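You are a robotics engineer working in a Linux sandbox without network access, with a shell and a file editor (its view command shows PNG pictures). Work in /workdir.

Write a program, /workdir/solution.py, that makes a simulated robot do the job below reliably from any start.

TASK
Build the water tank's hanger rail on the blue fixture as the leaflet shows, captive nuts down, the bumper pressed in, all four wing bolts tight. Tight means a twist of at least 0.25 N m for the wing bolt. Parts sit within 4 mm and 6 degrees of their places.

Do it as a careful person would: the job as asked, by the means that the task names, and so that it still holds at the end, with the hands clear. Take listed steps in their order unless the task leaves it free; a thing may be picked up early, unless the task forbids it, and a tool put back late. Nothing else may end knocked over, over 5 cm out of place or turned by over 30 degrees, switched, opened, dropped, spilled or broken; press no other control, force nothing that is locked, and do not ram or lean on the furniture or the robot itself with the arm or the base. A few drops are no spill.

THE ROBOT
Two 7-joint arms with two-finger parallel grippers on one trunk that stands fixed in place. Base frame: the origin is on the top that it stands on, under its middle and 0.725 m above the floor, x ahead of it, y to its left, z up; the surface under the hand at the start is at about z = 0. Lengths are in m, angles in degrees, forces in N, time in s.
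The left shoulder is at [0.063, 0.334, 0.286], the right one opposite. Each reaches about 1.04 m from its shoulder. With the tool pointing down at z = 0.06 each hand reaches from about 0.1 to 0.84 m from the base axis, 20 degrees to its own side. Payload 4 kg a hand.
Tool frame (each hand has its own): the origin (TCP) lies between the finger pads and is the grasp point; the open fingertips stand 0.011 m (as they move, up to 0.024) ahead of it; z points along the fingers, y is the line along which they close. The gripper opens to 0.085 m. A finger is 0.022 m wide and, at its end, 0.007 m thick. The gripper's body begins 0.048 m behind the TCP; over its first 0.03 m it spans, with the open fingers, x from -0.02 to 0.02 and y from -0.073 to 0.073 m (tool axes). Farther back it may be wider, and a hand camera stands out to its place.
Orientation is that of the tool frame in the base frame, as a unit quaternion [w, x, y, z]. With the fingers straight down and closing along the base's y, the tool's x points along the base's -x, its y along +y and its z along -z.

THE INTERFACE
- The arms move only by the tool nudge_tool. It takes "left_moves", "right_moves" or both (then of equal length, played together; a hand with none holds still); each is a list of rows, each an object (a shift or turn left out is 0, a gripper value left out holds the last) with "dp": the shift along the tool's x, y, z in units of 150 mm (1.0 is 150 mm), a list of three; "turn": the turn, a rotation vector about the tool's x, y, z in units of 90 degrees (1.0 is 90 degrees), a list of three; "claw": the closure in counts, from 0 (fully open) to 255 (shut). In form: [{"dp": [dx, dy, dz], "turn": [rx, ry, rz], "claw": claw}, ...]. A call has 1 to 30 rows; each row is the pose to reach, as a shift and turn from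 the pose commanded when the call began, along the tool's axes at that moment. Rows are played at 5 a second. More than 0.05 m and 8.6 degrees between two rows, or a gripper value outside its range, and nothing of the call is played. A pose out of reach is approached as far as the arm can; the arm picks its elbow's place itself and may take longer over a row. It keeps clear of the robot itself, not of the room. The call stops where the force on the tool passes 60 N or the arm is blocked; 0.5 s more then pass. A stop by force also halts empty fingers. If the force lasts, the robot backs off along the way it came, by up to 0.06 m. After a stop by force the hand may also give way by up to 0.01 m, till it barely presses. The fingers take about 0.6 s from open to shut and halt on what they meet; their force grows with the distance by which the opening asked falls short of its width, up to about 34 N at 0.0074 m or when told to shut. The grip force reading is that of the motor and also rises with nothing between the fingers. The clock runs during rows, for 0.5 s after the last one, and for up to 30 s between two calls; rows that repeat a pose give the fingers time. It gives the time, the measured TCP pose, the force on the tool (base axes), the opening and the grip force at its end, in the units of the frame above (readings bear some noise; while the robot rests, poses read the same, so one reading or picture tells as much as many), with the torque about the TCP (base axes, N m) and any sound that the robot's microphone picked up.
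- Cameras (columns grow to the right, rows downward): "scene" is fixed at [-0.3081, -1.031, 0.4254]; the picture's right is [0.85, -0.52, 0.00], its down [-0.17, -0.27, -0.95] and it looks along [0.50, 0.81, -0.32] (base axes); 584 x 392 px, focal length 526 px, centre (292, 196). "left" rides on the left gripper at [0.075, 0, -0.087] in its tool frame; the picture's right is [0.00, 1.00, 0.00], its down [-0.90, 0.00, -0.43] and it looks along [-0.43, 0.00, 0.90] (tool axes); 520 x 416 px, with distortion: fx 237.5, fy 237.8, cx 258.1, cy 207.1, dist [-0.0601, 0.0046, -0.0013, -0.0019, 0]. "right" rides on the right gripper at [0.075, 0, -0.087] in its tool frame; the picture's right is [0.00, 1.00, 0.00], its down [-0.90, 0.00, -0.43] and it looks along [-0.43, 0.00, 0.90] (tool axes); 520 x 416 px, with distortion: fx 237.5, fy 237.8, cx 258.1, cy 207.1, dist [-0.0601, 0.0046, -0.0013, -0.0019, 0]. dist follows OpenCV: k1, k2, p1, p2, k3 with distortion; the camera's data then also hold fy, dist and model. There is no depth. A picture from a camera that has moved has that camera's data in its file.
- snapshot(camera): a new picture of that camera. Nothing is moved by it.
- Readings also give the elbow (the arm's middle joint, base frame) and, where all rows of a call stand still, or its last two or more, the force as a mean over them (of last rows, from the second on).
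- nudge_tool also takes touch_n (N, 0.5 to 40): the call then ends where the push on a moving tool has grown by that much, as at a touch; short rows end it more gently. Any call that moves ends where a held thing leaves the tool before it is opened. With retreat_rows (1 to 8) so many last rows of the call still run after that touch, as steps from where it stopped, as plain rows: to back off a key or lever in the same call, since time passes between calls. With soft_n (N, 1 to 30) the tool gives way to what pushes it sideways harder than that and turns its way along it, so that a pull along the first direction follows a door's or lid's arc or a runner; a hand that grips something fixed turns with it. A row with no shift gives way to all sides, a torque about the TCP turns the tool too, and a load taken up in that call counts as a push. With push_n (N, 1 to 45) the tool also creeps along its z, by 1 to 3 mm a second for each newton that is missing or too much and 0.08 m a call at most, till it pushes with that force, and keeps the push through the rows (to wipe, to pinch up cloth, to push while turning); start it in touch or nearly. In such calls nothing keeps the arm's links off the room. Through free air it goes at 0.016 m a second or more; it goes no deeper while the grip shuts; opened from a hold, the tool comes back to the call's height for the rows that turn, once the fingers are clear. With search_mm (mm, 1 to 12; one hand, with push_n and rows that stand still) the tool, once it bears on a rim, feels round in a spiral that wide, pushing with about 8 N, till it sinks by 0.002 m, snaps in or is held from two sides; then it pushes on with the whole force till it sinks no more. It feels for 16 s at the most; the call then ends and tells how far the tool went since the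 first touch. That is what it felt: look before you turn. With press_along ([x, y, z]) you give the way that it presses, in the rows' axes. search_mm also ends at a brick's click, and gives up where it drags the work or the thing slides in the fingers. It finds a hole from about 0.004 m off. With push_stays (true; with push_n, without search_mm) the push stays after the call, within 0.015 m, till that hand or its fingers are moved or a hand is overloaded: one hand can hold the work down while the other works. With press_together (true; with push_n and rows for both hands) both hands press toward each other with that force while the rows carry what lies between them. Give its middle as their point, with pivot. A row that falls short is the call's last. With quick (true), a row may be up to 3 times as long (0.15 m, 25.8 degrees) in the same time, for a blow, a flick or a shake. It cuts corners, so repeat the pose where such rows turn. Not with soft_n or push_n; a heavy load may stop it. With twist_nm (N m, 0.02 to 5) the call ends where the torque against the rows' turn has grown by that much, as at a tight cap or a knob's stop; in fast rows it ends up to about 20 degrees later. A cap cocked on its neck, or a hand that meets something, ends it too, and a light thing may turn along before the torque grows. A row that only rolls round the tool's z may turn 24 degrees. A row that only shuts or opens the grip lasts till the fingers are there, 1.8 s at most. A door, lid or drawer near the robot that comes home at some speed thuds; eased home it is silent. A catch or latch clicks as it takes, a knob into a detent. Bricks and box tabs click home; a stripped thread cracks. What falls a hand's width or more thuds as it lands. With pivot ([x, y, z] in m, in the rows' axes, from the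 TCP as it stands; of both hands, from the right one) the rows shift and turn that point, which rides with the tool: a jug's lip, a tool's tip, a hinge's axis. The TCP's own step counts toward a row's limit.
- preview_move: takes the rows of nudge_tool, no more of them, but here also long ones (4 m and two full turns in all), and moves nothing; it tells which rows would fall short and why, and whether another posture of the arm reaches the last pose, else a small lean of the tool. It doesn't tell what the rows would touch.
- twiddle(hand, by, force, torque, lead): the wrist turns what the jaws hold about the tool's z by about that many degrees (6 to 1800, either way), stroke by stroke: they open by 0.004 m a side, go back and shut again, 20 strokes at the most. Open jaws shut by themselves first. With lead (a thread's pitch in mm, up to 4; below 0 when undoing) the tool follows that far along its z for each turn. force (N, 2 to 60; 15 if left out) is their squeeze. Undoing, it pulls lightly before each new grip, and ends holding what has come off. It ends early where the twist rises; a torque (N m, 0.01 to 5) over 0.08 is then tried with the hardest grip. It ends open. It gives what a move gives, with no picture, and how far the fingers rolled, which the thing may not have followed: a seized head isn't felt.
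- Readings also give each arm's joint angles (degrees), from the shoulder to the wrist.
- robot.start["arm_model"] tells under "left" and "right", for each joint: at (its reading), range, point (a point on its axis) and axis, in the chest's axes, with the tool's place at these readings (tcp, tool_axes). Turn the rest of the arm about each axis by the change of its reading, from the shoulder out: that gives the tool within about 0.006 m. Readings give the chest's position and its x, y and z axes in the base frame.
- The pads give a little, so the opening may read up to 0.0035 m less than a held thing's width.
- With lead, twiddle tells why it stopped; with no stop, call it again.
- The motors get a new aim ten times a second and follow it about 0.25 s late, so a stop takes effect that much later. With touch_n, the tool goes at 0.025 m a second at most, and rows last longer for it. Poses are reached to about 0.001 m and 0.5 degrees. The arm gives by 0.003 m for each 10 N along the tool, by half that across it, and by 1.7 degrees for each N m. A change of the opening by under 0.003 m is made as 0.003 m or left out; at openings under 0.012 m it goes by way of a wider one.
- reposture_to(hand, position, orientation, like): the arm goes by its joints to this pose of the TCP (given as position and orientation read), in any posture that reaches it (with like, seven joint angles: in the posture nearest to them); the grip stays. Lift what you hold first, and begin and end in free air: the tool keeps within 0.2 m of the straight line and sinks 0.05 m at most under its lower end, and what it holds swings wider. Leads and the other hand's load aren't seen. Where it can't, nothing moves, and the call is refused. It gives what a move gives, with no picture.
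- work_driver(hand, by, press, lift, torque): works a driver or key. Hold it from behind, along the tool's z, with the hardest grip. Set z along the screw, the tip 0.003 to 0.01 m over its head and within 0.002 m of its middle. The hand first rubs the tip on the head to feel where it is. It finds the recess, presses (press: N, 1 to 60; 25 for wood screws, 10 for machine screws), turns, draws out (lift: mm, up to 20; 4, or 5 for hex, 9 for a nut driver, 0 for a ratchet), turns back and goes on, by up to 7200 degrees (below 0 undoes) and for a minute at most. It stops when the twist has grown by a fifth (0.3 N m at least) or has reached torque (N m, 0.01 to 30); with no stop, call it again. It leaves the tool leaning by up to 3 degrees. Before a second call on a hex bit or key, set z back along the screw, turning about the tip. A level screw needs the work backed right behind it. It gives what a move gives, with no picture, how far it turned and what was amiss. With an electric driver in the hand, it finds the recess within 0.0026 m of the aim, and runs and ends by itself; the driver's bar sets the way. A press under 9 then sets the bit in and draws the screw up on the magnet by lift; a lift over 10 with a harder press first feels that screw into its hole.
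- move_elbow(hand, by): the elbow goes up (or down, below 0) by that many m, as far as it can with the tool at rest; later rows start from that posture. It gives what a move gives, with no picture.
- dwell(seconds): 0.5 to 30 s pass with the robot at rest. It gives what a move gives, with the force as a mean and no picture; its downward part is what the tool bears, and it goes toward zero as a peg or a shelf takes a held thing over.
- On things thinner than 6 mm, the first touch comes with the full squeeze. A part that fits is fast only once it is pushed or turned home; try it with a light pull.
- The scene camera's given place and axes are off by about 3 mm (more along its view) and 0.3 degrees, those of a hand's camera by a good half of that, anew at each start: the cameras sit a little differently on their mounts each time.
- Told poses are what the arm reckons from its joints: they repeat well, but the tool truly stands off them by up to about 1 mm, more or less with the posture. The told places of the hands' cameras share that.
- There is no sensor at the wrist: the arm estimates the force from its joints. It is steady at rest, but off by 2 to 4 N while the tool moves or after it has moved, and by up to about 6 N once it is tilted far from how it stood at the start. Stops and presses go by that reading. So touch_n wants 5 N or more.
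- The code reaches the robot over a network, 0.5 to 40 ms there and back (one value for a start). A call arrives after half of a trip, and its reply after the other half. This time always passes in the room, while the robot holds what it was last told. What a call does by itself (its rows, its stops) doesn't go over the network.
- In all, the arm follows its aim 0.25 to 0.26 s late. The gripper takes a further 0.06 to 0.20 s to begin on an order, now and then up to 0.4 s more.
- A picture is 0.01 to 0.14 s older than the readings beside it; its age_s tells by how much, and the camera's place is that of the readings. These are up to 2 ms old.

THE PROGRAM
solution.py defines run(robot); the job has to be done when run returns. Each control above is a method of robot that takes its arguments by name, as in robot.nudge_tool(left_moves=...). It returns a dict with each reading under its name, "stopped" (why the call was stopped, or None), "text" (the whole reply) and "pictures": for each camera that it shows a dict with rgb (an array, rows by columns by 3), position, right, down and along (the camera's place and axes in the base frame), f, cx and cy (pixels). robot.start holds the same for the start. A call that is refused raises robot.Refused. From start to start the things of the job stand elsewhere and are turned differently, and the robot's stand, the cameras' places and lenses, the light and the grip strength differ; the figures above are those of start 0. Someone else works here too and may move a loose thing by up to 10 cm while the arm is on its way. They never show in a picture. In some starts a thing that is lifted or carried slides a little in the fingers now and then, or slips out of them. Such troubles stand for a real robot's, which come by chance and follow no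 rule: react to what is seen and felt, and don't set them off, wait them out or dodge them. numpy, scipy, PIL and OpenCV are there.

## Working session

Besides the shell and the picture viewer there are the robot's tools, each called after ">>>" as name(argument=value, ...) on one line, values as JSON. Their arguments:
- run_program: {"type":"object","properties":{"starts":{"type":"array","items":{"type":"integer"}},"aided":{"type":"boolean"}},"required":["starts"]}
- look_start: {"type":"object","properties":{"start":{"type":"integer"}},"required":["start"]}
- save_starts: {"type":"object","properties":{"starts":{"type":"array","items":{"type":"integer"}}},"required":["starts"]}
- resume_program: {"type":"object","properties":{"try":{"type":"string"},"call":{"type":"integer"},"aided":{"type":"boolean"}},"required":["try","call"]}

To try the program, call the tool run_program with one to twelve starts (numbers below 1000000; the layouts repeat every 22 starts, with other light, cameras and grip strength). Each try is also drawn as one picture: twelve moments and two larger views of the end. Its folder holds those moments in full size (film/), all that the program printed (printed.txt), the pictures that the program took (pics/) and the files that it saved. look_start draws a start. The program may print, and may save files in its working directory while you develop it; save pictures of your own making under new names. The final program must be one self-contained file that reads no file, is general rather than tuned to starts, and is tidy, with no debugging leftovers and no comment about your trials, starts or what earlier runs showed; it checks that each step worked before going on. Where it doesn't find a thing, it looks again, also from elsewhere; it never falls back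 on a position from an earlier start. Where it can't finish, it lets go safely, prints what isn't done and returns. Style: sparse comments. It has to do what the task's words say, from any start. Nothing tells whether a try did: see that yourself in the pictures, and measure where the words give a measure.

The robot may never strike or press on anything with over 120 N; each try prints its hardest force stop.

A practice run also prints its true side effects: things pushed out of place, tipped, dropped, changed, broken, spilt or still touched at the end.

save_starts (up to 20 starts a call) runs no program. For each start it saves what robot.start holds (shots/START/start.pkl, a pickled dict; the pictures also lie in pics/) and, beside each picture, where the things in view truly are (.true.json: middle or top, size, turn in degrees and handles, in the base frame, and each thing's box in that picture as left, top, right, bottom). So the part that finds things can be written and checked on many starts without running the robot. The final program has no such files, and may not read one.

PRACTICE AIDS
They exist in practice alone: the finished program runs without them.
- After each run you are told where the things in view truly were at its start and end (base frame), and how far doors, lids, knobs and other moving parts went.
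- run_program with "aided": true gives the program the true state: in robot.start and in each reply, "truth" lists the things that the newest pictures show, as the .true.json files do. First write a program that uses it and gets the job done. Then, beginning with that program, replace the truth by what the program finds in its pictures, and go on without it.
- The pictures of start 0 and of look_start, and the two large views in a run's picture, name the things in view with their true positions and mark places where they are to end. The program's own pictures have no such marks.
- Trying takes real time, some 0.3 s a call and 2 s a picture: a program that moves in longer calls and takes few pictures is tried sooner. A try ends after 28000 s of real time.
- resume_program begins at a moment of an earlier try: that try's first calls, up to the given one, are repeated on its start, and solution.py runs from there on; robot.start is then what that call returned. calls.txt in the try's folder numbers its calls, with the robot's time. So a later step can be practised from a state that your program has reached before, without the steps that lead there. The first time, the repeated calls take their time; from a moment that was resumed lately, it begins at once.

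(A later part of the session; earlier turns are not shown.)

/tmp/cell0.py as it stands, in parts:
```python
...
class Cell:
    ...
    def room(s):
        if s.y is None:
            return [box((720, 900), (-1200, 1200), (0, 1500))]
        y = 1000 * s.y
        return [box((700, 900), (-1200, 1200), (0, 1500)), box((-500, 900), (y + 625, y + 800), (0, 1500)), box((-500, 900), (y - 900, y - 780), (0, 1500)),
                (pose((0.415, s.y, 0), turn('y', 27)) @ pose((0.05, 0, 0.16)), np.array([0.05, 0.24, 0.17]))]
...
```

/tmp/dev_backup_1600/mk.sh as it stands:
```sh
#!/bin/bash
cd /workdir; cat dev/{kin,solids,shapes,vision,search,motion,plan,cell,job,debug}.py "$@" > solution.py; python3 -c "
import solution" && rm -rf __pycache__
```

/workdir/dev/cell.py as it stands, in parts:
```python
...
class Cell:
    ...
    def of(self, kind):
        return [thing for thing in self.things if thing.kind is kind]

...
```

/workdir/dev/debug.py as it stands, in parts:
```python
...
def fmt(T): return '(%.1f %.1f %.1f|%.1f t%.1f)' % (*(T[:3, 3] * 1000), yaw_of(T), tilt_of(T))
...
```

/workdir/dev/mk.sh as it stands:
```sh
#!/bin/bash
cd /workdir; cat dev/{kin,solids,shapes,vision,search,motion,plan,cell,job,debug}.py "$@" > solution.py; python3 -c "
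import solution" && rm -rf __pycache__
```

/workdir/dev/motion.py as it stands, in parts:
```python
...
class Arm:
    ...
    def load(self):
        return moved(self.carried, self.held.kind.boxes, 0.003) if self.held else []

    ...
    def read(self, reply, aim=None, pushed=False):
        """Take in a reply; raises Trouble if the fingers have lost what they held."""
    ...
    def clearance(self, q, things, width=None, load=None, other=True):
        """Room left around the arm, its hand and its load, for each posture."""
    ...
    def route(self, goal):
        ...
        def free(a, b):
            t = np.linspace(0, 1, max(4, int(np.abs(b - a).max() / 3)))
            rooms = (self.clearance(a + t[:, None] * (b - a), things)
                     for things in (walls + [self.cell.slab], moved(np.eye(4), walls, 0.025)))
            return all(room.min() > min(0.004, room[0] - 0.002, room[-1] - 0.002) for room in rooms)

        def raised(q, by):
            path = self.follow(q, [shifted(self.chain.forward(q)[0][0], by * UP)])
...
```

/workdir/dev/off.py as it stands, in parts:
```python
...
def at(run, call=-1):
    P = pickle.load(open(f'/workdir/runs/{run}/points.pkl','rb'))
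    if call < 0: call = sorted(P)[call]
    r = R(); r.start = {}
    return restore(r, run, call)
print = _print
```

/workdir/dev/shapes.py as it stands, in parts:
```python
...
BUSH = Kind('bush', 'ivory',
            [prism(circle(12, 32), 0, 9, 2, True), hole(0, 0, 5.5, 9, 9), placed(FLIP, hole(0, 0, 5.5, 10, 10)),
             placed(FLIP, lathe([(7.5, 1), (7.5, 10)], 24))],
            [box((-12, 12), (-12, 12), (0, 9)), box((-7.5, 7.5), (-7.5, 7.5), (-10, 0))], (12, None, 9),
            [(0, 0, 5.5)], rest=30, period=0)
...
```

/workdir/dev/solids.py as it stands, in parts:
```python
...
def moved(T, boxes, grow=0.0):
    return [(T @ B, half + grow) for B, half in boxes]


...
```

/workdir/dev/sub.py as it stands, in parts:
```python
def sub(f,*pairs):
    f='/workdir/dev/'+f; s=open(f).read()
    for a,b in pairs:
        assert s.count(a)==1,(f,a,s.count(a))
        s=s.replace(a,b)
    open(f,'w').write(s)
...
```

```bash
cd /workdir; cat dev/solids.py dev/shapes.py dev/search.py
```

```text
# ---------------------------------------------------------------- solids

def box(x, y, z):
    """A box as (pose, half sizes), from its spans in millimetres."""
    span = np.array([x, y, z], float) / 1000
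    return pose(span.mean(1)), np.abs(span[:, 1] - span[:, 0]) / 2


def moved(T, boxes, grow=0.0):
    return [(T @ B, half + grow) for B, half in boxes]


def stack(boxes):
    return np.array([B for B, _ in boxes]), np.array([half for _, half in boxes])


def corners(B, half):
    return apply(B, np.array(list(itertools.product((-1, 1), repeat=3))) * half)


def ball_gaps(centres, radii, B, half):
    """Distances between balls (..., n) and boxes (..., m), as (..., n, m)."""
    d = centres[..., :, None, :] - B[..., None, :, :3, 3]
    local = np.abs(np.einsum('...nma,...mab->...nmb', d, B[..., :3, :3])) - half
    return np.linalg.norm(np.maximum(local, 0), axis=-1) + np.minimum(local.max(-1), 0) - radii[:, None]


def box_gaps(A, a, B, b):
    """Separation of pairs of boxes, by the widest gap along a separating axis."""
    R = A[:, :3, :3].transpose(0, 2, 1) @ B[:, :3, :3]
    t = np.einsum('na,nab->nb', B[:, :3, 3] - A[:, :3, 3], A[:, :3, :3])
    cols = R.transpose(0, 2, 1)
    crossed = np.cross(np.eye(3)[None, :, None], cols[:, None]).reshape(len(A), 9, 3)
    axes = np.concatenate([np.broadcast_to(np.eye(3), R.shape), cols, crossed], 1)
    size = np.linalg.norm(axes, axis=2)
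    reach = (np.abs(axes) * a[:, None]).sum(2) + (np.abs(axes @ R) * b[:, None]).sum(2)
    wide = (np.abs((axes * t[:, None]).sum(2)) - reach) / np.maximum(size, 1e-3)
    return np.where(size > 1e-3, wide, -1).max(1)


def crossings(eye, points, B, half):
    """Where the rays from the eye to points (at 1) enter and leave each box; they miss it where enter > leave."""
    start = np.einsum('ma,mab->mb', eye - B[:, :3, 3], B[:, :3, :3])
    ray = np.einsum('na,mab->nmb', points - eye, B[:, :3, :3]) + 1e-9
    near, far = (-half - start) / ray, (half - start) / ray
    return np.minimum(near, far).max(2), np.maximum(near, far).min(2)


def tip_ahead(width):
    """How far the fingertips stand ahead of the TCP at this opening."""
    return math.sqrt(0.05715 ** 2 - (width / 2 - 0.0052) ** 2) - 0.0323


def finger_boxes(width):
    """Pad ends, pads, knuckles, links and palm in the tool frame."""
    w, t = 500 * width, 1000 * tip_ahead(width)
    spans = [(11, w, w + 7.5, t - 7, t), (11, w, w + 13.5, t - 38, t - 6),
             (15, w + 1, w + 32, -50, t - 37), (19.5, min(w, 8), w + 14, -60, t - 39)]
    out = [box((-x, x), (s * y0, s * y1), (z0, z1)) for x, y0, y1, z0, z1 in spans for s in (1, -1)]
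    return out + [box((-20, 20), (-max(68, w + 32), max(68, w + 32)), (-100, -48))]


CAMERA = pose((0.075, 0, -0.087), turn('y', -25.5) @ turn('z', 90))
HAND_BODY = [(CAMERA @ pose((0, 0, -0.013)), np.array([0.016, 0.016, 0.012])),
             box((36, 68), (-6, 6), (-128, -104)), box((30, 83), (-47, 47), (-166, -142)),
             box((-56, -28), (-16, 16), (-123, -82)), box((-32, 32), (-32, 32), (-150, -100))]
POLE = [box((-95, 78), (-28, 28), (70, 118)), box((-50, 50), (-50, 50), (0, 75)),
        (pose((-0.085, 0, 0.46), turn('y', -13.5)), np.array([0.022, 0.022, 0.37])),
        box((-230, -70), (-100, 100), (720, 980))]


def hand_boxes(width):
    """The hand with the room that each piece of it should be left."""
    fingers = finger_boxes(width)
    same = np.eye(4)
    return (moved(same, fingers[:2], 0.0004) + moved(same, fingers[2:4], 0.001)
            + moved(same, fingers[4:], 0.003) + moved(same, HAND_BODY, 0.006))


def link_balls(points, tool):
    """Balls along an arm: four for its column and shoulder, then the moving links."""
    foot, shoulder = points[:, 0] * [1, 1, 0], points[:, 0] * [1, 1, 0] + points[:, 1] * UP
    spec = [(foot, shoulder, (0.1, 0.32, 0.54, 0.76), 0.052), (shoulder, shoulder, (0,), 0.068),
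            (points[:, 1], points[:, 3], (0.2, 0.35, 0.5, 0.65, 0.8), 0.054), (points[:, 3], points[:, 3], (0,), 0.068),
            (points[:, 3], points[:, 5], (0.2, 0.4, 0.6, 0.8), 0.048), (points[:, 5], points[:, 5], (0,), 0.056),
            (points[:, 5], tool[:, :3, 3], (0.15, 0.3, 0.45, 0.57), 0.043)]
    centres = np.stack([a + t * (b - a) for a, b, ts, _ in spec for t in ts], 1)
    return centres, np.array([r for _, _, ts, r in spec for _ in ts])


# ---------------------------------------------------------------- shapes
# An edge sample is four rows: its place, the normals of the two faces that meet
# there, and a flag for rims, which count also where they are no outline.

def samples(places, first, second, rim=False):
    places = np.array(places, float) / 1000
    return np.stack(np.broadcast_arrays(places, first, second, np.full(3, float(rim))), 1)


def prism(outline, z0, z1, step=3.0, rim=False):
    """Edges of an upright prism whose outline (mm) runs counter-clockwise."""
    points = np.array(outline, float)
    sides = np.roll(points, -1, 0) - points
    lengths = np.linalg.norm(sides, axis=1)
    normals = np.c_[sides[:, 1], -sides[:, 0], 0 * lengths] / lengths[:, None]
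    heights = np.arange(z0 + step / 2, z1, step)
    out = []
    for k, (p, side, length) in enumerate(zip(points, sides, lengths)):
        n = max(1, round(length / step))
        xy = p + (np.arange(n)[:, None] + 0.5) / n * side
        out += [samples(np.c_[xy, np.full(n, z1)], UP, normals[k], rim),
                samples(np.c_[xy, np.full(n, z0)], -UP, normals[k]),
                samples(np.c_[np.tile(p, (len(heights), 1)), heights], normals[k - 1], normals[k])]
    return np.concatenate(out)


def slab(x, y, z0, z1, step=3.0, rim=False):
    return prism([(x, y), (-x, y), (-x, -y), (x, -y)], z0, z1, step, rim)


def circle(r, n, x=0.0, y=0.0):
    a = np.arange(n) * 2 * np.pi / n
    return np.c_[x + r * np.cos(a), y + r * np.sin(a)]


def hole(x, y, r, z0, z1):
    """A hole that is seen through; one with no depth stands for a dark hole's rim."""
    edges = prism(circle(r, int(8 + 2 * r), x, y)[::-1], z0, z1, 100, z0 == z1)
    return edges[edges[:, 1, 2] > 0] if z0 == z1 else edges


def lathe(profile, n=32, rim=False):
    """Edges of a turned solid; its profile (r, z in mm) runs from the bottom to the top."""
    profile = np.array(profile, float)
    along = np.diff(profile, axis=0)
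    faces = np.vstack([(0, -1), along[:, ::-1] * (1, -1) / np.linalg.norm(along, axis=1)[:, None], (0, 1)])

    def spun(rz, shift=0.0):
        a = (np.arange(n) + shift) * 2 * np.pi / n
        return np.c_[rz[0] * np.cos(a), rz[0] * np.sin(a), np.full(n, rz[1])]

    out = []
    for k, point in enumerate(profile):
        cap, side = sorted(faces[k:k + 2], key=lambda f: -abs(f[1]))
        out.append(samples(spun(point), spun(cap), spun(side), rim and k == len(profile) - 1))
    for point, side, face in zip(profile, along, faces[1:]):
        count = round(np.linalg.norm(side) / 2)
        out += [samples(spun(point + (k + 0.5) / count * side), spun(face, -0.5), spun(face, 0.5))
                for k in range(count)]
    return np.concatenate(out)


def placed(T, edges):
    out = edges.copy()
    out[:, :3] = edges[:, :3] @ T[:3, :3].T
    out[:, 0] += T[:3, 3]
    return out


def ramp(value, low, high):
    return np.clip((value - low) / (high - low), 0, 1)


def tint(rgb, hue, spread, least):
    """How well colours agree with a hue (degrees) of at least some strength."""
    u, v = rgb[..., 0] - rgb[..., 1], rgb[..., 1] - rgb[..., 2]
    off = np.abs(wrap(np.degrees(np.arctan2(v, u)) - hue))
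    return ramp(off, 1.4 * spread, 0.7 * spread) * ramp(chroma(rgb), 0.6 * least, 1.2 * least)


def chroma(rgb):
    return (rgb.max(-1) - rgb.min(-1)) / (rgb.mean(-1) + 0.08)


COLOURS = {
    'blue': lambda rgb: tint(rgb, -117, 30, 0.25),
    'red': lambda rgb: tint(rgb, 6, 16, 0.3),
    'brass': lambda rgb: tint(rgb, 85, 22, 0.25),
    'wood': lambda rgb: tint(rgb, 50, 14, 0.25),
    'black': lambda rgb: ramp(rgb.max(-1), 0.52, 0.36) * ramp(chroma(rgb), 0.45, 0.3),
    'grey': lambda rgb: ramp(chroma(rgb), 0.36, 0.2),
    'ivory': lambda rgb: ramp(chroma(rgb), 0.36, 0.2) * ramp(rgb.mean(-1), 0.35, 0.55),
}


class Kind:
    """A kind of thing. Its frame lies in the face that it is seated on, x along its length."""

    def __init__(self, name, colour, edges, boxes, face, holes=(), rest=0.0, period=180, least=0.75):
        self.name, self.colour, self.edges, self.boxes = name, COLOURS[colour], np.concatenate(edges), boxes
        self.face, self.holes, self.rest, self.period, self.least = face, holes, rest / 1000, period, least
        points = np.concatenate([corners(B, half) for B, half in boxes])
        self.middle, self.half = (points.max(0) + points.min(0)) / 2, np.ptp(points, axis=0) / 2


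FLIP = pose(R=turn('x', 180))
NESTS = (-135, -45, 45, 135)
SLOTS = (-81, -27, 27, 81)
PINS = ((-102, -11), (-78, 11), (78, -11), (102, 11))
STRIP_HOLES = ((-45, 0, 7.7), (45, 0, 7.7), (-12, -11, 3.7), (12, 11, 3.7))
RAIL_HOLES = [(x, 0, 6) for x in NESTS] + [(x, y, 3.25) for x, y in PINS] + [(0, 0, 4.2)]
WING = [(6, 4), (12, 7), (17, 12), (19.5, 18), (18.5, 23), (14.5, 25), (10.5, 23.5), (7, 18.5), (4.5, 14)]
WING_EDGES = placed(pose(R=turn('x', 90)), prism(WING, -2.2, 2.2, 2))

FIXTURE = Kind('fixture', 'blue',
               [slab(190, 45, 0, 6, 5)] + [hole(x, 0, 10.25, 38, 38) for x in NESTS],
               [box((-190, 190), (-45, 45), (0, 6)), box((-172, 172), (-17, 17), (0, 41))]
               + [box((x - 3, x + 3), (y - 3, y + 3), (0, 68)) for x, y in PINS], (190, 45, 6))
RACK = Kind('rack', 'wood', [slab(85, 70, 0, 5)],
            [box((-85, 85), (-70, 70), (0, 6))]
            + [box((x - 3.5, x + 3.5), (-66, 66), (0, 25)) for x in (-65, -25, 25, 65)], (85, 70, 10), least=0.5)
BOARD = Kind('board', 'wood', [slab(99, 54, 0, 30)], [box((-99, 99), (-54, 54), (0, 30))], (99, 54, 30))
BLOCK = Kind('block', 'wood', [slab(22.5, 22.5, 0, 16)], [box((-23, 23), (-23, 23), (0, 16))],
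             (22.5, 22.5, 16), [(0, 0, 13)], period=90)
CARTONS = [Kind('carton', 'wood', [slab(x, 75, 0, 100, 6)], [box((-x, x), (-75, 75), (0, 100))], (x, 75, 100))
           for x in (110, 130)]
EASEL = pose((0, 0, 0.003), turn('x', 60))
LEAFLET = Kind('leaflet', 'ivory', [placed(EASEL @ pose((0, 0.149, 0)), slab(210, 149, -3, 0, 6))],
               moved(EASEL, [box((-216, 216), (0, 305), (-60, 5))]), None)
PLATE = Kind('plate', 'grey',
             [slab(29, 20, 0, 5, 2, True), hole(0, 0, 5, 5, 5), placed(FLIP, hole(0, 0, 4.6, 12.5, 12.5)),
              placed(FLIP, lathe([(8.3, 5), (8.3, 12.5)], 20))],
             [box((-29, 29), (-20, 20), (0, 5)), box((-9, 9), (-9, 9), (-12.5, 0))], (29, 20, 5), rest=25, least=0.55)
RAIL = Kind('rail', 'red', [slab(170, 25, -15, 1.5, 4)] + [hole(*h, 3, 3) for h in RAIL_HOLES],
            [box((-170, 170), (-25, 25), (-15, 3))], (170, 25, 3), rest=15)
BUMPER = Kind('bumper', 'black',
              [lathe([(12, 0), (12, 11), (7.5, 15)]), placed(FLIP, lathe([(3.9, 0.5), (3.9, 5.3)], 16))],
              [box((-12, 12), (-12, 12), (0, 15)), box((-4, 4), (-4, 4), (-5, 0))], (12, None, 10),
              rest=16, period=0)
PAD, SQUEEZED_PAD = (Kind('pad', 'black', [slab(66, y, 0, 8)] + [hole(*h, 0, 8) for h in STRIP_HOLES[:2]],
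                          [box((-66, 66), (-20, 20), (0, 8))], (66, 20, 8), STRIP_HOLES[:2]) for y in (20, 19.3))
BRACKET = Kind('bracket', 'brass',
               [slab(66, 20, 0, 4), slab(2, 20, 5, 34)] + [hole(*h, 0, 4) for h in STRIP_HOLES],
               [box((-66, 66), (-20, 20), (0, 4)), box((-2, 2), (-20, 20), (4, 34))], (66, 20, 4), STRIP_HOLES[:2])
BUSH = Kind('bush', 'ivory',
            [prism(circle(12, 32), 0, 9, 2, True), hole(0, 0, 5.5, 9, 9), placed(FLIP, hole(0, 0, 5.5, 10, 10)),
             placed(FLIP, lathe([(7.5, 1), (7.5, 10)], 24))],
            [box((-12, 12), (-12, 12), (0, 9)), box((-7.5, 7.5), (-7.5, 7.5), (-10, 0))], (12, None, 9),
            [(0, 0, 5.5)], rest=30, period=0)
BOLT = Kind('wing bolt', 'grey',
            [lathe([(4, -35), (4, -1)]), lathe([(8.8, 0), (7, 14.5)], rim=True), WING_EDGES,
             placed(flat(0, 0, 0, 180), WING_EDGES)],
            [box((-19.5, 19.5), (-2.5, 2.5), (4, 25)), box((-9.5, 9.5), (-9.5, 9.5), (0, 13)),
             box((-4, 4), (-4, 4), (-35, 0))], (19.5, 3, 20), rest=41)


# ---------------------------------------------------------------- search for a part that may lie any way

def unexplained(view, kind, things):
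    """For each pixel, how much it stands out in the colour of a kind where no known thing accounts for that."""
    looks, covered = kind.colour(view.rgb) * view.clear, 0
    for thing in things:
        own = 1 if thing.kind.colour is kind.colour or thing.kind is LEAFLET else thing.kind.colour(view.rgb)
        looks = looks * (1 - view.shade(moved(np.eye(4), thing.boxes, 0.001)) * own)
        covered = np.maximum(covered, view.shade(moved(np.eye(4), thing.boxes[:1], -0.002)))
        if thing.kind is FIXTURE:
            looks = looks * (1 - 0.7 * view.shade(thing.boxes[1:2]))
    grey = np.clip(view.rgb.mean(2) * 160, 0, 255).astype(np.uint8)
    dark = ramp(grey / (cv2.medianBlur(grey, 71) + 1.0), 0.85, 0.65)
    stands_out = np.max([dark, covered, np.linalg.norm(view.field, axis=2)], 0)
    return cv2.erode(looks.astype(np.float32), np.ones((3, 3))) * stands_out


def suspects(kind, views, things, point, count):
    """The places near a point where the pictures agree that something unexplained lies."""
    xy = np.arange(-0.2, 0.2, 0.004)
    grid = np.stack(np.meshgrid(point[0] + xy, point[1] + xy, np.arange(0.008, 0.09, 0.008)), -1).reshape(-1, 3)
    total, seen = np.zeros(len(grid)), np.zeros(len(grid))
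    for view in views:
        size = 0.5 * np.median(kind.half) * view.focal[0] / np.linalg.norm(view.camera[:3, 3] - point)
        strange = cv2.GaussianBlur(unexplained(view, kind, things), (0, 0), size)
        uv = view.project(grid)[:, None]
        clear = view.pick(view.clear, uv)[:, 0]
        total += clear * np.log(0.03 + view.pick(strange, uv)[:, 0])
        seen += clear
    score = np.where(seen > 1.5, np.exp(total / np.maximum(seen, 1)), 0)
    score *= np.exp(-np.linalg.norm(grid[:, :2] - point[:2], axis=1) / 0.4)
    out = []
    while len(out) < count and score.max() > 0.04:
        out.append(grid[score.argmax()])
        score[np.linalg.norm((grid - out[-1]) * (1, 1, 0.6), axis=1) < 0.012 + 0.6 * kind.half.max()] = 0
    return out


@functools.lru_cache(None)
def attitudes(kind):
    """Turns that cover the ways in which a part can lie."""
    step = min(20, math.degrees(0.011 / kind.half.max()))
    steep = math.degrees(math.asin(min(1, 0.04 / kind.half.max())))
    lengthwise = kind.period and kind.half.argmax() == 0
    rolls = range(0, 360 if lengthwise else kind.period or 1, 30)
    return [turn('z', yaw) @ turn('y', pitch) @ turn('x', roll) @ turn('y', 0 if lengthwise else 90)
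            for pitch in np.linspace(-steep, steep, 2 * round(steep / step) + 1)
            for yaw in np.linspace(0, 180 if lengthwise else 360, endpoint=False,
                                   num=1 + int((180 if lengthwise else 360) * math.cos(math.radians(pitch)) / step))
            for roll in rolls]


def responses(view, play):
    """For eight directions, how near each pixel is to an edge that runs so, over what is usual around it."""
    out = []
    for angle in np.arange(8) * np.pi / 4:
        along = np.maximum(view.field @ np.array([np.cos(angle), np.sin(angle)], np.float32), 0) ** 1.5 * view.clear
        near = cv2.GaussianBlur(cv2.dilate(along, np.ones((2 * play + 1,) * 2)), (0, 0), play)
        out.append(np.pad(near - 0.6 * cv2.GaussianBlur(near, (0, 0), 12), 50))
    return out


def ways_to_lie(kind, views, middle, taken, count):
    """The poses near a place, in any attitude, whose outlines agree best with the pictures."""
    span = max(0.018, 0.4 * kind.half.max())
    offsets = np.array(list(itertools.product(*[np.linspace(-span, span, 15)] * 2, np.arange(-0.018, 0.02, 0.003))))
    for other in taken:
        offsets = offsets[np.linalg.norm(middle + offsets - other, axis=1) > 0.014]
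    if not len(offsets):
        return []
    sights = []
    for view in views:
        shift = np.round(view.project(middle + offsets) - view.project(middle)).astype(int)
        n = min(40, np.abs(shift).max())
        sights.append((view.among([]), inv(view.camera), responses(view, 2 if kind.period else 1), n, np.clip(shift, -n, n) + n))
    found = []
    for R in attitudes(kind):
        T = pose(middle - R @ kind.middle, R)
        lowest = (kind.edges[:, 0] @ T[2, :3]).min() + T[2, 3] + offsets[:, 2]
        score = np.where(lowest > -0.005, 0.0, -9.0)
        for view, back, maps, n, at in sights:
            _, uv, out = view.outline(kind, back @ T)
            keep = slice(None, None, len(uv) // 50 + 1)
            ways = np.round(np.arctan2(out[keep, 1], out[keep, 0]) * 8 / np.pi).astype(int) % 8
            total = np.zeros((2 * n + 1,) * 2, np.float32)
            for (u, v), k in zip(np.round(uv[keep]).astype(int) + 50, ways):
                total += maps[k][v - n:v + n + 1, u - n:u + n + 1]
            score += total[at[:, 1], at[:, 0]] / (len(ways) + 8)
        found.append((score.max(), shifted(T, offsets[score.argmax()])))
    return [T for _, T in sorted(found, key=lambda f: -f[0])[:count]]


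def borne(kind, T, things):
    """Whether the table or a known thing lies right under a part."""
    points = apply(T, kind.edges[:, 0])
    if points[:, 2].min() < 0.004:
        return points[:, 2].min() > -0.005
    boxes = stack([b for thing in things for b in thing.boxes])
    above, below = (ball_gaps(points + dz * UP, np.zeros(len(points)), *boxes).min(1) < 0 for dz in (0.003, -0.004))
    return (below & ~above).sum() > 1


def evidence(kind, T, views):
    """How well the pictures bear out a part at T, by its edges and by its colour; two of them have to."""
    shares, weights = [], []
    for view in views:
        C = inv(view.camera) @ T
        places, uv, out, trust = view.match(kind, C, 1.5)
        if len(trust) > 7:
            miss = ((view.pixels(apply(C, places)) - uv) * out).sum(1) - 0.2
            colour = kind.colour(view.pick(view.rgb, (uv - 1.5 * out)[:, None])).mean()
            shares.append((np.minimum(1, 2 * trust) * (np.abs(miss) < 1)).mean() * ramp(colour, 0.2, 0.7))
            bare = view.among([])
            bare.clear = np.ones_like(view.clear)
            weights.append(min(1, 1.6 * len(trust) / (len(bare.outline(kind, C)[0]) + 15)))
    faint_stem = kind is BUMPER and T[2, 2] < 0
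    return float(np.dot(shares, weights) / max(sum(weights), 1.6)) * (1.17 if faint_stem else 1)


def fit_free(kind, T, views, reaches=(6, 4, 3, 2, 1.5, 1.5)):
    """Fit all six ways in which a part may be off."""
    sway = min(12, math.degrees(0.005 / kind.half.max()))
    return fit(kind, T, views, (4, 4, 4, 12, sway, sway * bool(kind.period)), reaches, T @ pose(kind.middle))[0]


def right_way_up(T, views):
    """A pad's faces differ only in where its small holes let the light through."""
    def light(T):
        holes = apply(T, np.array([(x, y, 4) for x, y, _ in STRIP_HOLES[2:]]) / 1000)
        return sum(view.pick(view.rgb.mean(2), view.project(holes)[:, None]).sum() for view in views)

    upper, lower = sorted([T, T @ pose((0, 0, 0.008)) @ FLIP], key=tilt_of)
    note('light', light(upper), light(lower))
    return lower if light(lower) > 1.2 * light(upper) else upper


def locate(kind, views, things, middle, guesses=()):
    """The pose near a place that the pictures bear out best, other than that of a known part, and how well."""
    views = [view.among([b for t in things for b in t.boxes if gap(t.T, pose(middle))[0] < 0.25]) for view in views]
    known = [apply(t.T, kind.middle) for t in things if t.kind is kind]
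    poses = [fit_free(kind, T, views) for T in [*guesses, *ways_to_lie(kind, views, middle, known, 30)]]
    fits = [(T, evidence(kind, T, views)) for T in poses if borne(kind, T, things)
            and all(np.linalg.norm(apply(T, kind.middle) - p) > 0.012 for p in known)]
    T, met = max(fits, key=lambda f: f[1], default=(pose(middle), 0))
    if abs(T[2, 2]) > 0.99:
        level = flat(*apply(T, kind.middle), yaw_of(T)) @ (np.eye(4) if T[2, 2] > 0 else FLIP) @ pose(-kind.middle)
        level = fit(kind, level, views, (2, 2, 2, 0, 0, 3 * bool(kind.period)))[0]
        if evidence(kind, level, views) > met - 0.04:
            T = level
    return right_way_up(T, views) if kind is PAD else T, met
```

```bash
cd /workdir; cat dev/show.sh dev/debug.py dev/off.py dev/flip.py dev/fake.py; ls runs/043_start115 runs/043_start116
```

```text
show () 
{ 
    awk -v a=$2 -v b=$3 '{ if (match($0,/c[0-9]+ /)) {n=substr($0,RSTART+1,RLENGTH-2)+0; if (n>=a && n<=b) print } }' runs/$1/out.txt | sed "s/nudge //; s/(right hand)//; s/(left hand)//; s/; the commanded.*//" | cut -c1-${4:-200}
}


# ---- development only
import pickle, os, time, traceback
LOG = []
OUT = []
_print = print
def print(*a):
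    OUT.append(' '.join(map(str, a)))
STATE = {'calls': 0, 'reply': None}
def fmt(T): return '(%.1f %.1f %.1f|%.1f t%.1f)' % (*(T[:3, 3] * 1000), yaw_of(T), tilt_of(T))
def diff(A, B):
    return 'd(%.1f %.1f %.1f|%.1f %.1f %.1f)' % (*((B - A)[:3, 3] * 1000), *np.degrees(rotvec(B[:3, :3] @ A[:3, :3].T)))
def truth_near(kind, T):
    c = [t for t in (STATE.get('truth') or []) if kind.name in t['name']]
    if not c: return ''
    mid = np.array([corners(B, h) for B, h in kind.boxes]).reshape(-1, 3)
    mid = apply(T, (mid.min(0) + mid.max(0)) / 2)
    t = min(c, key=lambda t: np.linalg.norm(np.array(t['centre']) - mid))
    return 'truth-est[%.1f %.1f %.1f y%.0f t%d]' % (*((np.array(t['centre']) - mid) * 1000), wrap(t['yaw'] - yaw_of(T), 180), t['tilt'])
def note(what, *a):
    if what == 'refit':
        s = '%s %s %s met %.2f n%d %s' % (a[0].kind.name, fmt(a[1]), diff(a[0].T, a[1]), a[2], a[3], truth_near(a[0].kind, a[1]))
        LOG[-1]['fits'].append((a[0].kind.name, a[1]))
    elif what in ('suspect', 'found'):
        s = '%s %s met %.2f views %d %s' % (a[0].name, fmt(a[1]), a[2], a[3], truth_near(a[0], a[1]))
        for l in LOG[-a[3]:]: l['fits'].append((a[0].name, a[1]))
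    elif what == 'held':
        s = '%s %s met %.2f %s' % (a[0].kind.name, diff(a[3], a[1]), a[2], truth_near(a[0].kind, a[3]))
        LOG[-1]['fits'].append((a[0].kind.name, a[1]))
    elif what in ('plan', 'relay'):
        p = a[1]
        s = '%s %s lean %.0f grip %.0f from %s to %s cost %.1f' % (a[0].kind.name, p.arm.name, p.lean, p.grip.width * 1000, fmt(a[0].T), fmt(p.goal), p.cost)
    else:
        s = ' '.join(fmt(x) if isinstance(x, np.ndarray) and x.shape == (4, 4) else '%.4f' % x if isinstance(x, float) else str(x) for x in a)
    print('* [c%d p%d] %s %s' % (STATE['calls'], len(LOG) - 1, what, s))
class Spy:
    def __init__(s, robot): s.r = robot; s.start = robot.start; s.Refused = robot.Refused
    def __getattr__(s, name):
        f = getattr(s.r, name)
        def call(**k):
            STATE['calls'] += 1
            try: r = f(**k)
            except s.Refused as e:
                STATE['calls'] -= 1; print('  c%d %s REFUSED %s' % (STATE['calls'], name, e)); raise
            if r.get('truth'): STATE['truth'] = r['truth']
            if 'heard' in r and 'keys' not in STATE: STATE['keys'] = 1; print('  heard key', repr(r['heard']))
            if name in ('snapshot', 'preview_move'): return r
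            h = k.get('hand') or ('left' if 'left_moves' in k else 'right' if 'right_moves' in k else None)
            if h:
                opts = {a: (np.round(b, 2).tolist() if not isinstance(b, (str, bool)) else b) for a, b in k.items() if a not in ('left_moves', 'right_moves', 'hand', 'position', 'orientation', 'like', 'press_along')}
                extra = [l for l in r['text'].split('\n') if l.strip() and not l.startswith(('left_', 'right_', 'clock', 'chest', 'left joints', 'right joints'))]
                print('  c%d t%.0f %s %s %s p%s f%s m%s w%.1f g%.0f %s %s' % (STATE['calls'], r['clock'], name[:5], h[0], opts or '', np.round(np.array(r[h + '_position']) * 1000, 1).tolist(), np.round(r[h + '_ft_force'], 0).tolist(), np.round(r[h + '_torque'], 2).tolist(), r[h + '_grip_width'] * 1000, r[h + '_grasp_force'], 'STOP ' + r['stopped'].split('; the commanded')[0] if r['stopped'] else '', '|'.join(l for l in extra if not l.startswith(('stopped in', 'stops so')))[:300]))
            return r
        return call
def _look(self):
    r = self.robot.snapshot(camera=self.name)
    picture = r['pictures'][self.name]
    view = View(picture, self)
    LOG.append(dict(cam=self.name, picture=picture, tool=self.tool, width=self.width, q=self.joints, mount=self.mount, white=self.white, load=self.load, truth=r.get('truth'), fits=[], call=STATE['calls']))
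    return view
Arm.look = _look
KINDS = [FIXTURE, RACK, BOARD, BLOCK, *CARTONS, LEAFLET, PLATE, RAIL, BUMPER, PAD, BRACKET, BUSH, BOLT]
POINTS = {}
def checkpoint(cell):
    POINTS[STATE['calls']] = dict(things=[(KINDS.index(t.kind), {k: v for k, v in vars(t).items() if k not in ('kind', 'slots')}, [(KINDS.index(p), x, y) for p, x, y in t.slots]) for t in cell.things],
        arms=[dict(mount=a.mount, white=a.white, parked=a.parked) for a in cell.arms], model=cell.robot.start['arm_model'], reply={k: v for k, v in cell.reply.items() if k != 'pictures'})
    POINTS[STATE['calls']] = copy.deepcopy(POINTS[STATE['calls']])
    print('* checkpoint', STATE['calls'])
def restore(robot, folder, call):
    P = pickle.load(open('/workdir/runs/%s/points.pkl' % folder, 'rb'))[call]
    robot.start = {**P['reply'], **robot.start, 'arm_model': P['model']}
    STATE['calls'] = call
    cell = Cell(robot)
    for k, d, slots in P['things']:
        t = Thing(KINDS[k], d['T']); vars(t).update(d); cell.things.append(t); t.slots = [(KINDS[p], x, y) for p, x, y in slots]
    cell.fixture = cell.of(FIXTURE)[0]
    if P.get('snapped'): cell.of(BUMPER)[0].finished = True
    for a, d in zip(cell.arms, P['arms']): vars(a).update(d)
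    return cell
_run = run
RESUME = None
def resumed(cell):
    try: build(cell)
    except (Stuck, Trouble) as why: print('Stopped:', why)
    for action, arm in itertools.product((let_go, Arm.park), cell.arms): action(arm)
    print(left_undone(cell))
def run(robot):
    robot = Spy(robot)
    try:
        if RESUME: resumed(restore(robot, *RESUME))
        else: _run(robot)
    except Exception:
        print(traceback.format_exc())
    finally:
        _print(([o for o in OUT if o.startswith('Stopped')] + OUT[-1:])[0][-160:])
        open('out.txt', 'w').write('\n'.join(OUT) + '\n')
        pickle.dump(LOG, open('log.pkl', 'wb')); pickle.dump(POINTS, open('points.pkl', 'wb'))
"""offline planning harness: cell = at(run, call)"""
exec(open('/workdir/solution.py').read().split('\nRESUME=')[0].split("\n_put = put")[0])
class R:
    start = {}
    class Refused(Exception): pass
def at(run, call=-1):
    P = pickle.load(open(f'/workdir/runs/{run}/points.pkl','rb'))
    if call < 0: call = sorted(P)[call]
    r = R(); r.start = {}
    return restore(r, run, call)
print = _print

ORDER = (BOLT, PLATE, BUSH, BUMPER)
def flip(cell, thing, rng, tries=5):
    y = cell.fixture.T[1, 3]
    for _ in range(200):
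        p = np.array([rng.uniform(0.15, 0.42), y + rng.uniform(-0.4, 0.4), 0])
        if cell.free(Thing(thing.kind, flat(*p[:2], 0.03, 90)), thing, 0.012): break
    else: print('* nofree')
    obstacles = cell.obstacles(thing)
    for a in cell.arms: a.park()
    picks = [plan_pick(thing, thing.T, arm, GRIPS[thing.kind][0], lean, obstacles) for lean in (52, -52, 44, -44, 37, -37, 30, -30, 22, -22, 0) for arm in cell.arms]
    for z, least in itertools.product((0.09, 0.13, 0.17), (148, 130) if thing.kind is not BOLT else (60,)):
      for pick in filter(None, picks):
        arm = pick.arm
        tools = [pose(p + z * UP, pointing_down(yaw, lean * side)) for yaw in range(0, 360, 30) for lean in (60, 90, 105, 120, 135, 150) for side in (1, -1)]
        q, usable = arm.postures(tools)
        for i, j in zip(*np.nonzero(usable)):
            if tilt_of(tools[i] @ inv(pick.hold)) > least and arm.clearance(q[i, j], obstacles, 0.06, [])[0] > 0.012:
                arm.other.park(); take(cell, pick); arm.travel(q[i, j]); arm.release(arm.width + 0.02); thing.lost = True
                print('* FLIPPED', thing.kind.name, fmt(thing.T)); arm.rise(); return
    if tries: return flip(cell, thing, rng, tries - 1)
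    print('* NOFLIP', thing.kind.name)
def build(cell):
    global seats
    rng = np.random.default_rng(int(abs(cell.of(BOARD)[0].T[0, 3]) * 1e7))
    for kind in ORDER:
        step = next(s for s in STEPS if s.kind is kind)
        thing = cell.of(kind)[0]
        for t in cell.of(kind)[1:]: t.seated = True
        home = flat(*thing.T[:3, 3], yaw_of(thing.T))
        seats = lambda cell, step: [home]
        try:
            flip(cell, thing, rng)
            for _ in range(7):
                if thing.seated: break
                checkpoint(cell)
                try: move_one(cell, step)
                except Trouble as why:
                    note('TROUBLE', why)
                    for arm in cell.arms:
                        if arm.held: let_go(arm)
        except (Stuck, Trouble) as why: note('STUCK', why)
        print('* RESULT', kind.name, thing.seated)
        for arm in cell.arms: let_go(arm)

_put = put
CHANCE = {PLATE: 0.25, RAIL: 0.3, BUMPER: 0.5, PAD: 0.3, BRACKET: 0.3, BUSH: 0.3, BOLT: 0.3}
def put(cell, plan, step):
    thing, arm = plan.thing, plan.arm
    rng = STATE.setdefault('rng', np.random.default_rng(int(abs(cell.of(BOARD)[0].T[0, 3]) * 1e7)))
    if not thing.strayed and not thing.failed and rng.random() < CHANCE[thing.kind]:
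        if rng.random() < 0.4: arm.line(shifted(arm.tool, rng.uniform(0, 0.05) * UP))
        else:
            arm.rise(); arm.line(shifted(arm.tool, (plan.goal - thing.T)[:3, 3] * (1, 1, 0) * rng.uniform(0.05, 0.6)))
        print('* FAKE', thing.kind.name, fmt(thing.T))
        D = pose((rng.uniform(-.007, .007), rng.uniform(-.007, .007), 0))
        arm.read(arm.robot.nudge_tool(**{arm.name + '_moves': [{'claw': int(255 * (1 - (arm.width + 0.012) / 0.0852)), 'dp': (D[:3, 3] / 0.15).tolist()}, {}, {}]}), arm.aim)
        arm.jaws(0)
    return _put(cell, plan, step)
FINISHES[BOLT] = lambda cell, bolt: setattr(bolt, 'finished', True)
runs/043_start115:
calls.txt
film
film.png
log.pkl
out.txt
pics
points.pkl
printed.txt
solution.py

runs/043_start116:
calls.txt
film
film.png
log.pkl
out.txt
pics
points.pkl
printed.txt
solution.py
```

```bash
cd /workdir; . dev/show.sh; show 043_start115 786 812 220
```

```text
  c786 t2656 repos r  p[185.8, -675.8, 283.2] f[-0.0, -1.0, -1.0] m[0.21, -0.18, -0.09] w84.7 g0  
  c787 t2658 repos r  p[162.5, -611.0, 305.8] f[-1.0, 0.0, 1.0] m[-0.05, -0.23, -0.28] w84.7 g0  
* [c787 p188] plan bush right lean -37 grip 15 from (256.3 -423.1 7.5|128.7 t168.6) to (270.0 173.4 347.2|115.3 t38.0) cost 0.3
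* [c787 p188] relay bush left lean 44 grip 24 from (256.3 -423.1 7.5|128.7 t168.6) to (169.7 -595.8 30.0|-78.6 t0.0) cost 7.6
  c788 t2660 r  p[162.6, -611.5, 305.6] f[-1.0, -1.0, 0.0] m[0.14, -0.3, -0.31] w31.2 g0  
  c789 t2663 repos r  p[258.8, -422.8, 148.1] f[0.0, -2.0, 0.0] m[0.12, -0.06, -0.42] w31.2 g0  
  c790 t2664 r  p[258.6, -422.7, 81.4] f[-0.0, -1.0, -0.0] m[-0.09, 0.13, -0.36] w31.2 g0  
* [c791 p189] refit bush (255.4 -423.2 7.6|128.8 t168.7) d(-1.0 -0.1 0.1|0.2 0.0 0.1) met 0.70 n59 truth-est[0.7 0.2 1.9 y16 t180]
  c792 t2665 r  p[258.0, -422.5, 58.5] f[-0.0, -1.0, -1.0] m[0.02, 0.07, -0.11] w31.2 g0  
  c793 t2667 r {'touch_n': 10} p[258.1, -423.7, 36.5] f[0.0, -2.0, 0.0] m[0.23, 0.06, -0.25] w31.2 g0  
  c794 t2668 r  p[258.1, -423.7, 36.5] f[0.0, -2.0, 0.0] m[0.22, 0.07, -0.25] w14.8 g38  
  c795 t2669 r  p[257.9, -423.3, 81.7] f[-2.0, -3.0, -0.0] m[0.19, 0.06, -0.46] w14.8 g38  
  c796 t2671 r  p[258.1, -423.6, 160.5] f[-0.0, -4.0, -2.0] m[0.5, 0.08, -0.6] w14.8 g38  
  c797 t2675 repos r  p[549.0, -257.8, 111.9] f[-1.0, -45.0, 6.0] m[0.07, -0.43, -0.43] w14.8 g38  
  c797 reposture_to REFUSED it found no way there; nothing moved
  c798 t2677 repos r  p[542.7, -257.1, 107.3] f[-2.0, -3.0, 0.0] m[0.16, -0.23, 0.01] w14.8 g38 STOP stopped : the force on the tool passed its limit at 63 N (the readings are from after the stop) stopped (right hand): t
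  c799 t2678 r  p[543.4, -258.1, 157.1] f[-1.0, -0.0, -0.0] m[-0.23, -0.2, -0.22] w14.8 g38  
  c800 t2680 repos r  p[410.3, -420.3, 113.8] f[0.0, 0.0, 2.0] m[0.03, 0.09, -0.17] w14.8 g38  
  c801 t2682 repos r  p[258.7, -423.1, 148.4] f[-1.0, -1.0, -1.0] m[0.03, 0.01, -0.46] w14.8 g38  
  c802 t2684 r  p[258.2, -422.7, 81.1] f[1.0, -0.0, -2.0] m[-0.05, 0.32, -0.12] w14.8 g38  
  c803 t2687 r {'touch_n': 8} p[259.4, -423.1, 37.0] f[-1.0, -1.0, 1.0] m[0.09, 0.02, -0.12] w14.8 g38  
  c804 t2688 r  p[259.4, -423.1, 37.0] f[-1.0, -1.0, 0.0] m[0.08, 0.02, -0.12] w31.5 g0  
* [c804 p189] TROUBLE the right arm stopped on its way: stopped : the force on the tool passed its limit at 63 N (the readings are from after the stop)
  c805 t2689 r  p[259.1, -422.7, 144.0] f[-2.0, -2.0, -0.0] m[0.08, -0.08, -0.53] w31.5 g0  
  c806 t2690 r  p[259.2, -422.7, 143.8] f[-2.0, -2.0, -0.0] m[0.05, -0.09, -0.52] w84.7 g0  
  c807 t2698 repos r  p[218.7, -422.8, 187.9] f[-1.0, -1.0, -1.0] m[-0.01, -0.02, -0.32] w84.7 g0  
  c810 t2711 repos r  p[291.6, -362.3, 178.1] f[-2.0, 0.0, 1.0] m[-0.19, -0.36, -0.1] w84.7 g0  
```

```bash
cd /workdir; dev/mk.sh; cat > /tmp/t1.py <<'E'
exec(open('/workdir/dev/off.py').read())
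cell = at('043_start115', 787)
for t in cell.things: print(t.kind.name, fmt(t.T), t.lost)
bush = [t for t in cell.of(BUSH) if not t.seated][0]
for a in cell.arms: print(a.name, a.joints)
E
python3 /tmp/t1.py; python3 -c "
import pickle; print(sorted(pickle.load(open('/workdir/runs/043_start115/points.pkl','rb'))))"; sed -n 795,803p runs/043_start115/calls.txt | cut -c1-400
```

```text
[64, 121, 122, 161, 162, 454, 477, 499, 539, 783, 804, 982, 1013, 1080, 1111, 1302, 1327, 1329, 1330, 1331, 1332]
795 2669.3 s nudge_tool
796 2670.6 s nudge_tool
797 2675.4 s reposture_to
798 2676.6 s reposture_to
799 2677.7 s nudge_tool
800 2680.0 s reposture_to
801 2682.2 s reposture_to
802 2683.6 s nudge_tool
803 2686.7 s nudge_toolTraceback (most recent call last):
  File "/tmp/t1.py", line 2, in <module>
    cell = at('043_start115', 787)
  File "<string>", line 10, in at
  File "<string>", line 2154, in restore
KeyError: 787
```

```bash
cd /workdir; . dev/show.sh; show 043_start116 460 476 200;  grep -n "STOP\|REFUSED\|TROUBLE\|RESULT\|FLIPPED\|STUCK" runs/043_start116/out.txt | cut -c1-170 | head -50
```

```text
  c460 t1611 r  p[412.6, 346.9, 45.7] f[1.0, -2.0, -0.0] m[0.16, 0.02, 0.15] w73.9 g0  
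  c461 t1612 r {'touch_n': 10} p[412.8, 346.8, 23.5] f[0.0, -2.0, 2.0] m[0.18, 0.14, 0.47] w73.9 g0  
  c462 t1614 r  p[412.9, 346.9, 23.7] f[-1.0, -2.0, 1.0] m[0.08, -0.02, 0.39] w58.1 g31  
  c463 t1615 r  p[413.1, 346.1, 69.3] f[0.0, -3.0, 1.0] m[0.39, 0.16, 0.08] w58.1 g31  
  c464 t1617 r  p[413.4, 346.1, 143.5] f[1.0, -3.0, 1.0] m[0.48, 0.21, 0.38] w58.1 g31  
  c465 t1621 repos r  p[234.9, -92.4, 290.2] f[1.0, 0.0, 1.0] m[0.16, 0.27, -0.01] w58.1 g31  
  c466 t1626 repos r  p[491.1, 109.9, 236.6] f[-0.0, -3.0, 2.0] m[0.0, 0.16, 0.4] w58.1 g30  
  c466 reposture_to REFUSED it found no way there; nothing moved
  c467 t1629 repos r  p[460.2, 176.1, 266.2] f[0.0, -4.0, -8.0] m[0.64, -0.05, 0.32] w58.1 g31 STOP stopped : the arm was blocked (hand on something outside) the right wrist leant on something, up to 
  c468 t1638 repos r  p[226.7, -86.8, 290.2] f[0.0, -2.0, -1.0] m[0.32, 0.14, -0.1] w58.1 g32  the right wrist leant on something, up to 47 N|hardest press of base, trunk or arm so far: 55 N
  c469 t1643 repos r  p[413.7, 345.5, 147.7] f[0.0, -1.0, -0.0] m[0.16, 0.11, 0.28] w58.1 g31  hardest press of base, trunk or arm so far: 55 N
  c470 t1644 r  p[413.7, 345.1, 68.8] f[1.0, -1.0, -1.0] m[0.2, -0.02, 0.16] w58.1 g30  hardest press of base, trunk or arm so far: 55 N
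  c471 t1647 r {'touch_n': 8} p[413.6, 345.1, 23.9] f[0.0, -3.0, 0.0] m[0.28, 0.09, 0.42] w58.1 g30  hardest press of base, trunk or arm so far: 55 N
  c472 t1648 r  p[413.6, 345.2, 24.1] f[-0.0, -3.0, 1.0] m[0.26, 0.05, 0.42] w74.2 g0  hardest press of base, trunk or arm so far: 55 N
* [c472 p118] TROUBLE the right arm stopped on its way: stopped : the arm was blocked (hand on something outside)
  c473 t1650 r  p[414.3, 345.0, 136.0] f[1.0, -1.0, 2.0] m[0.21, 0.29, 0.2] w74.2 g0  hardest press of base, trunk or arm so far: 55 N
  c474 t1653 repos r  p[149.0, 26.6, 283.3] f[1.0, -0.0, 2.0] m[0.31, 0.17, -0.09] w74.2 g0  hardest press of base, trunk or arm so far: 55 N
  c475 t1656 repos r  p[399.2, -186.5, 283.4] f[0.0, 0.0, -0.0] m[-0.08, 0.22, -0.02] w74.2 g0  hardest press of base, trunk or arm so far: 55 N
  c476 t1660 repos r  p[379.0, -513.8, 283.5] f[-0.0, 0.0, 1.0] m[0.09, 0.07, 0.02] w74.2 g0  hardest press of base, trunk or arm so far: 55 N
39:* FLIPPED wing bolt (366.1 178.4 94.5|89.4 t112.0)
244:* [c408 p110] STUCK there is no way to handle a wing bolt
245:* RESULT wing bolt False
263:  c425 reposture_to REFUSED it found no way there; nothing moved
270:* FLIPPED plate (414.7 332.6 137.7|-90.0 t142.0)
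301:  c466 reposture_to REFUSED it found no way there; nothing moved
302:  c467 t1629 repos r  p[460.2, 176.1, 266.2] f[0.0, -4.0, -8.0] m[0.64, -0.05, 0.32] w58.1 g31 STOP stopped (right hand): the arm was blocked (hand on something outsi
308:* [c472 p118] TROUBLE the right arm stopped on its way: stopped (right hand): the arm was blocked (hand on something outside); the commanded pose is now the measured 
340:  c509 reposture_to REFUSED it found no way there; nothing moved
342:  c510 reposture_to REFUSED it found no way there; nothing moved
365:  c532 t1828 nudge l {'touch_n': 8} p[210.7, 543.5, 46.7] f[1.0, 1.0, 2.0] m[-0.02, 0.01, 0.1] w39.9 g31 STOP stopped in row 18 (left hand): the force on the tool cha
372:* RESULT plate True
395:* FLIPPED bush (321.7 427.5 142.7|12.2 t142.0)
425:  c593 reposture_to REFUSED it found no way there; nothing moved
427:  c594 reposture_to REFUSED it found no way there; nothing moved
450:  c616 t2029 nudge r {'touch_n': 8} p[123.3, -172.1, 58.6] f[0.0, 1.0, 2.0] m[-0.07, 0.08, 0.2] w24.1 g31 STOP stopped in row 10 (right hand): the force on the tool c
455:* RESULT bush True
466:  c630 t2057 repos l  p[333.0, -194.8, 193.0] f[1.0, 1.0, 2.0] m[-0.7, 0.0, 0.17] w66.0 g0 STOP stopped (left hand): the force on the tool passed its limit at 60 N (t
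467:* [c630 p139] STUCK the left arm stopped on its way: stopped (left hand): the force on the tool passed its limit at 60 N (the readings are from after the stop); the c
468:* RESULT bumper False
```

```bash
cd /workdir; cat > /tmp/e.py <<'E'
exec(open('/workdir/dev/sub.py').read())
sub('dev/motion.py', ('''            t = np.linspace(0, 1, max(4, int(np.abs(b - a).max() / 3)))
            rooms = (self.clearance(a + t[:, None] * (b - a), things)
                     for things in (walls + [self.cell.slab], moved(np.eye(4), walls, 0.025)))
            return all(room.min() > min(0.004, room[0] - 0.002, room[-1] - 0.002) for room in rooms)
''', '''            t = np.linspace(0, 1, max(4, int(np.abs(b - a).max() / 3)))
            given = [k for k, q, end in ((0, a, start), (-1, b, goal)) if np.array_equal(q, end)]
            rooms = (self.clearance(a + t[:, None] * (b - a), things)
                     for things in (walls + [self.cell.slab], moved(np.eye(4), walls, 0.025)))
            return all(room.min() > room[given].min(initial=0.006) - 0.002 for room in rooms)
'''))
E
cat dev/sub.py; cat dev/th3.py
```

```text
def sub(f,*pairs):
    f='/workdir/dev/'+f; s=open(f).read()
    for a,b in pairs:
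        assert s.count(a)==1,(f,a,s.count(a))
        s=s.replace(a,b)
    open(f,'w').write(s)
def swap(f,start,end,text):
    f='/workdir/dev/'+f; s=open(f).read()
    a=s.index(start); b=s.index(end,a+1) if end else len(s)
    open(f,'w').write(s[:a]+text+s[b:])
exec(open('/workdir/dev/off.py').read())
import sys
def setq(cell,arm,q,w=None):
    cell.reply=dict(cell.reply); cell.reply[arm.name+'_joint angles']=q
    T=arm.chain.forward(q)[0][0]; x,y,z,ww=Rotation.from_matrix(T[:3,:3]).as_quat()
    cell.reply[arm.name+'_position']=T[:3,3]; cell.reply[arm.name+'_orientation']=[ww,x,y,z]
    if w: cell.reply[arm.name+'_grip_width']=w
def park(cell,arm):
    arm.parked=False; arm.travel=lambda q: setq(cell,arm,q); arm.park()
rng=np.random.default_rng(1)
POSES={PLATE:[(FLIP,5)],BUSH:[(FLIP,9),(pose(R=turn('x',75)),11)],BUMPER:[(FLIP,15),(pose(R=turn('x',90)),12)],BOLT:[(pose(R=turn('x',-85)@turn('z',22)),8.5),(pose(R=turn('x',-85)@turn('z',-22)),8.5)],PAD:[(FLIP,8),(pose(R=turn('x',90)),20)],BRACKET:[(pose(R=turn('x',90)),20)]}
run,kind=sys.argv[1],[k for k in POSES if sys.argv[2] in k.name][0]
step=next(s for s in STEPS if s.kind is kind)
P=pickle.load(open(f'/workdir/runs/{run}/points.pkl','rb'))
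for c in sorted(P):
    cell=at(run,c)
    if next_task(cell)[1] is step: break
thing=cell.of(kind)[0]; y=cell.fixture.T[1,3]; goals=open_seats(cell,step)
for n in range(int(sys.argv[3])):
    D,z=POSES[kind][n%len(POSES[kind])]
    while True:
        thing.T=flat(rng.uniform(0.08,0.42),y+rng.uniform(-0.42,0.42),z/1000,rng.uniform(0,360))@D
        if cell.free(thing,thing,0.002): break
    for a in cell.arms: a.held=None
    for a in cell.arms: park(cell,a)
    t0=time.time()
    goal=[goals[n%len(goals)]]
    p=plan_direct(cell,[thing],goal); how='direct'
    if not p: p=plan_relay(cell,thing,goal); how='relay'
    if p: print(fmt(thing.T),how,p.lean); continue
    pick,plan=plan_hand_over(cell,thing,goal)
    if not pick: print(fmt(thing.T),'NONE'); continue
    arm=pick.arm; setq(cell,arm,pick.start,pick.grip.width); arm.held,arm.carried=thing,inv(pick.hold)
    r=arm.route(pick.end); setq(cell,arm,pick.end); setq(cell,arm.other,arm.other.joints,plan.grip.wide)
    r2=arm.other.route(plan.start)
    print(fmt(thing.T),'hand',pick.lean,round(pick.grip.width*1000),'routes',r and len(r),r2 and len(r2),'goal z',round(plan.goal[2,3]*1000),'%.0fs'%(time.time()-t0))
```

```bash
cd /workdir; sed -i "s#sub('dev/motion.py'#sub('motion.py'#" /tmp/e.py; python3 /tmp/e.py; dev/mk.sh; (timeout 500 python3 dev/th3.py 040_start113 bush 6 > /tmp/o1 2>&1 &  timeout 500 python3 dev/th3.py 040_start114 bolt 6 > /tmp/o2 2>&1; wait); cat /tmp/o1 /tmp/o2
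```

```text
(254.0 193.6 9.0|51.9 t180.0) hand -37 15 routes 5 2 goal z 61 3s
(361.4 -261.0 11.0|-162.1 t75.0) direct -12
(89.4 28.2 9.0|-166.3 t180.0) NONE
(234.2 -492.2 11.0|145.1 t75.0) direct -12
(149.2 -384.4 9.0|-89.9 t180.0) hand -37 15 routes 4 2 goal z 61 1s
(255.5 -507.4 11.0|-135.5 t75.0) hand 90 15 routes 3 2 goal z 61 1s
(361.4 138.2 8.5|-160.1 t85.0) hand 90 8 routes 4 2 goal z 78 1s
(89.4 427.4 8.5|-168.3 t85.0) NONE
(344.1 309.4 8.5|-27.8 t85.0) hand -90 8 routes 3 2 goal z 78 1s
(93.5 238.5 8.5|163.3 t85.0) NONE
(101.2 333.2 8.5|-51.0 t85.0) NONE
(281.6 13.0 8.5|-59.7 t85.0) hand 90 8 routes 4 2 goal z 78 1s
```

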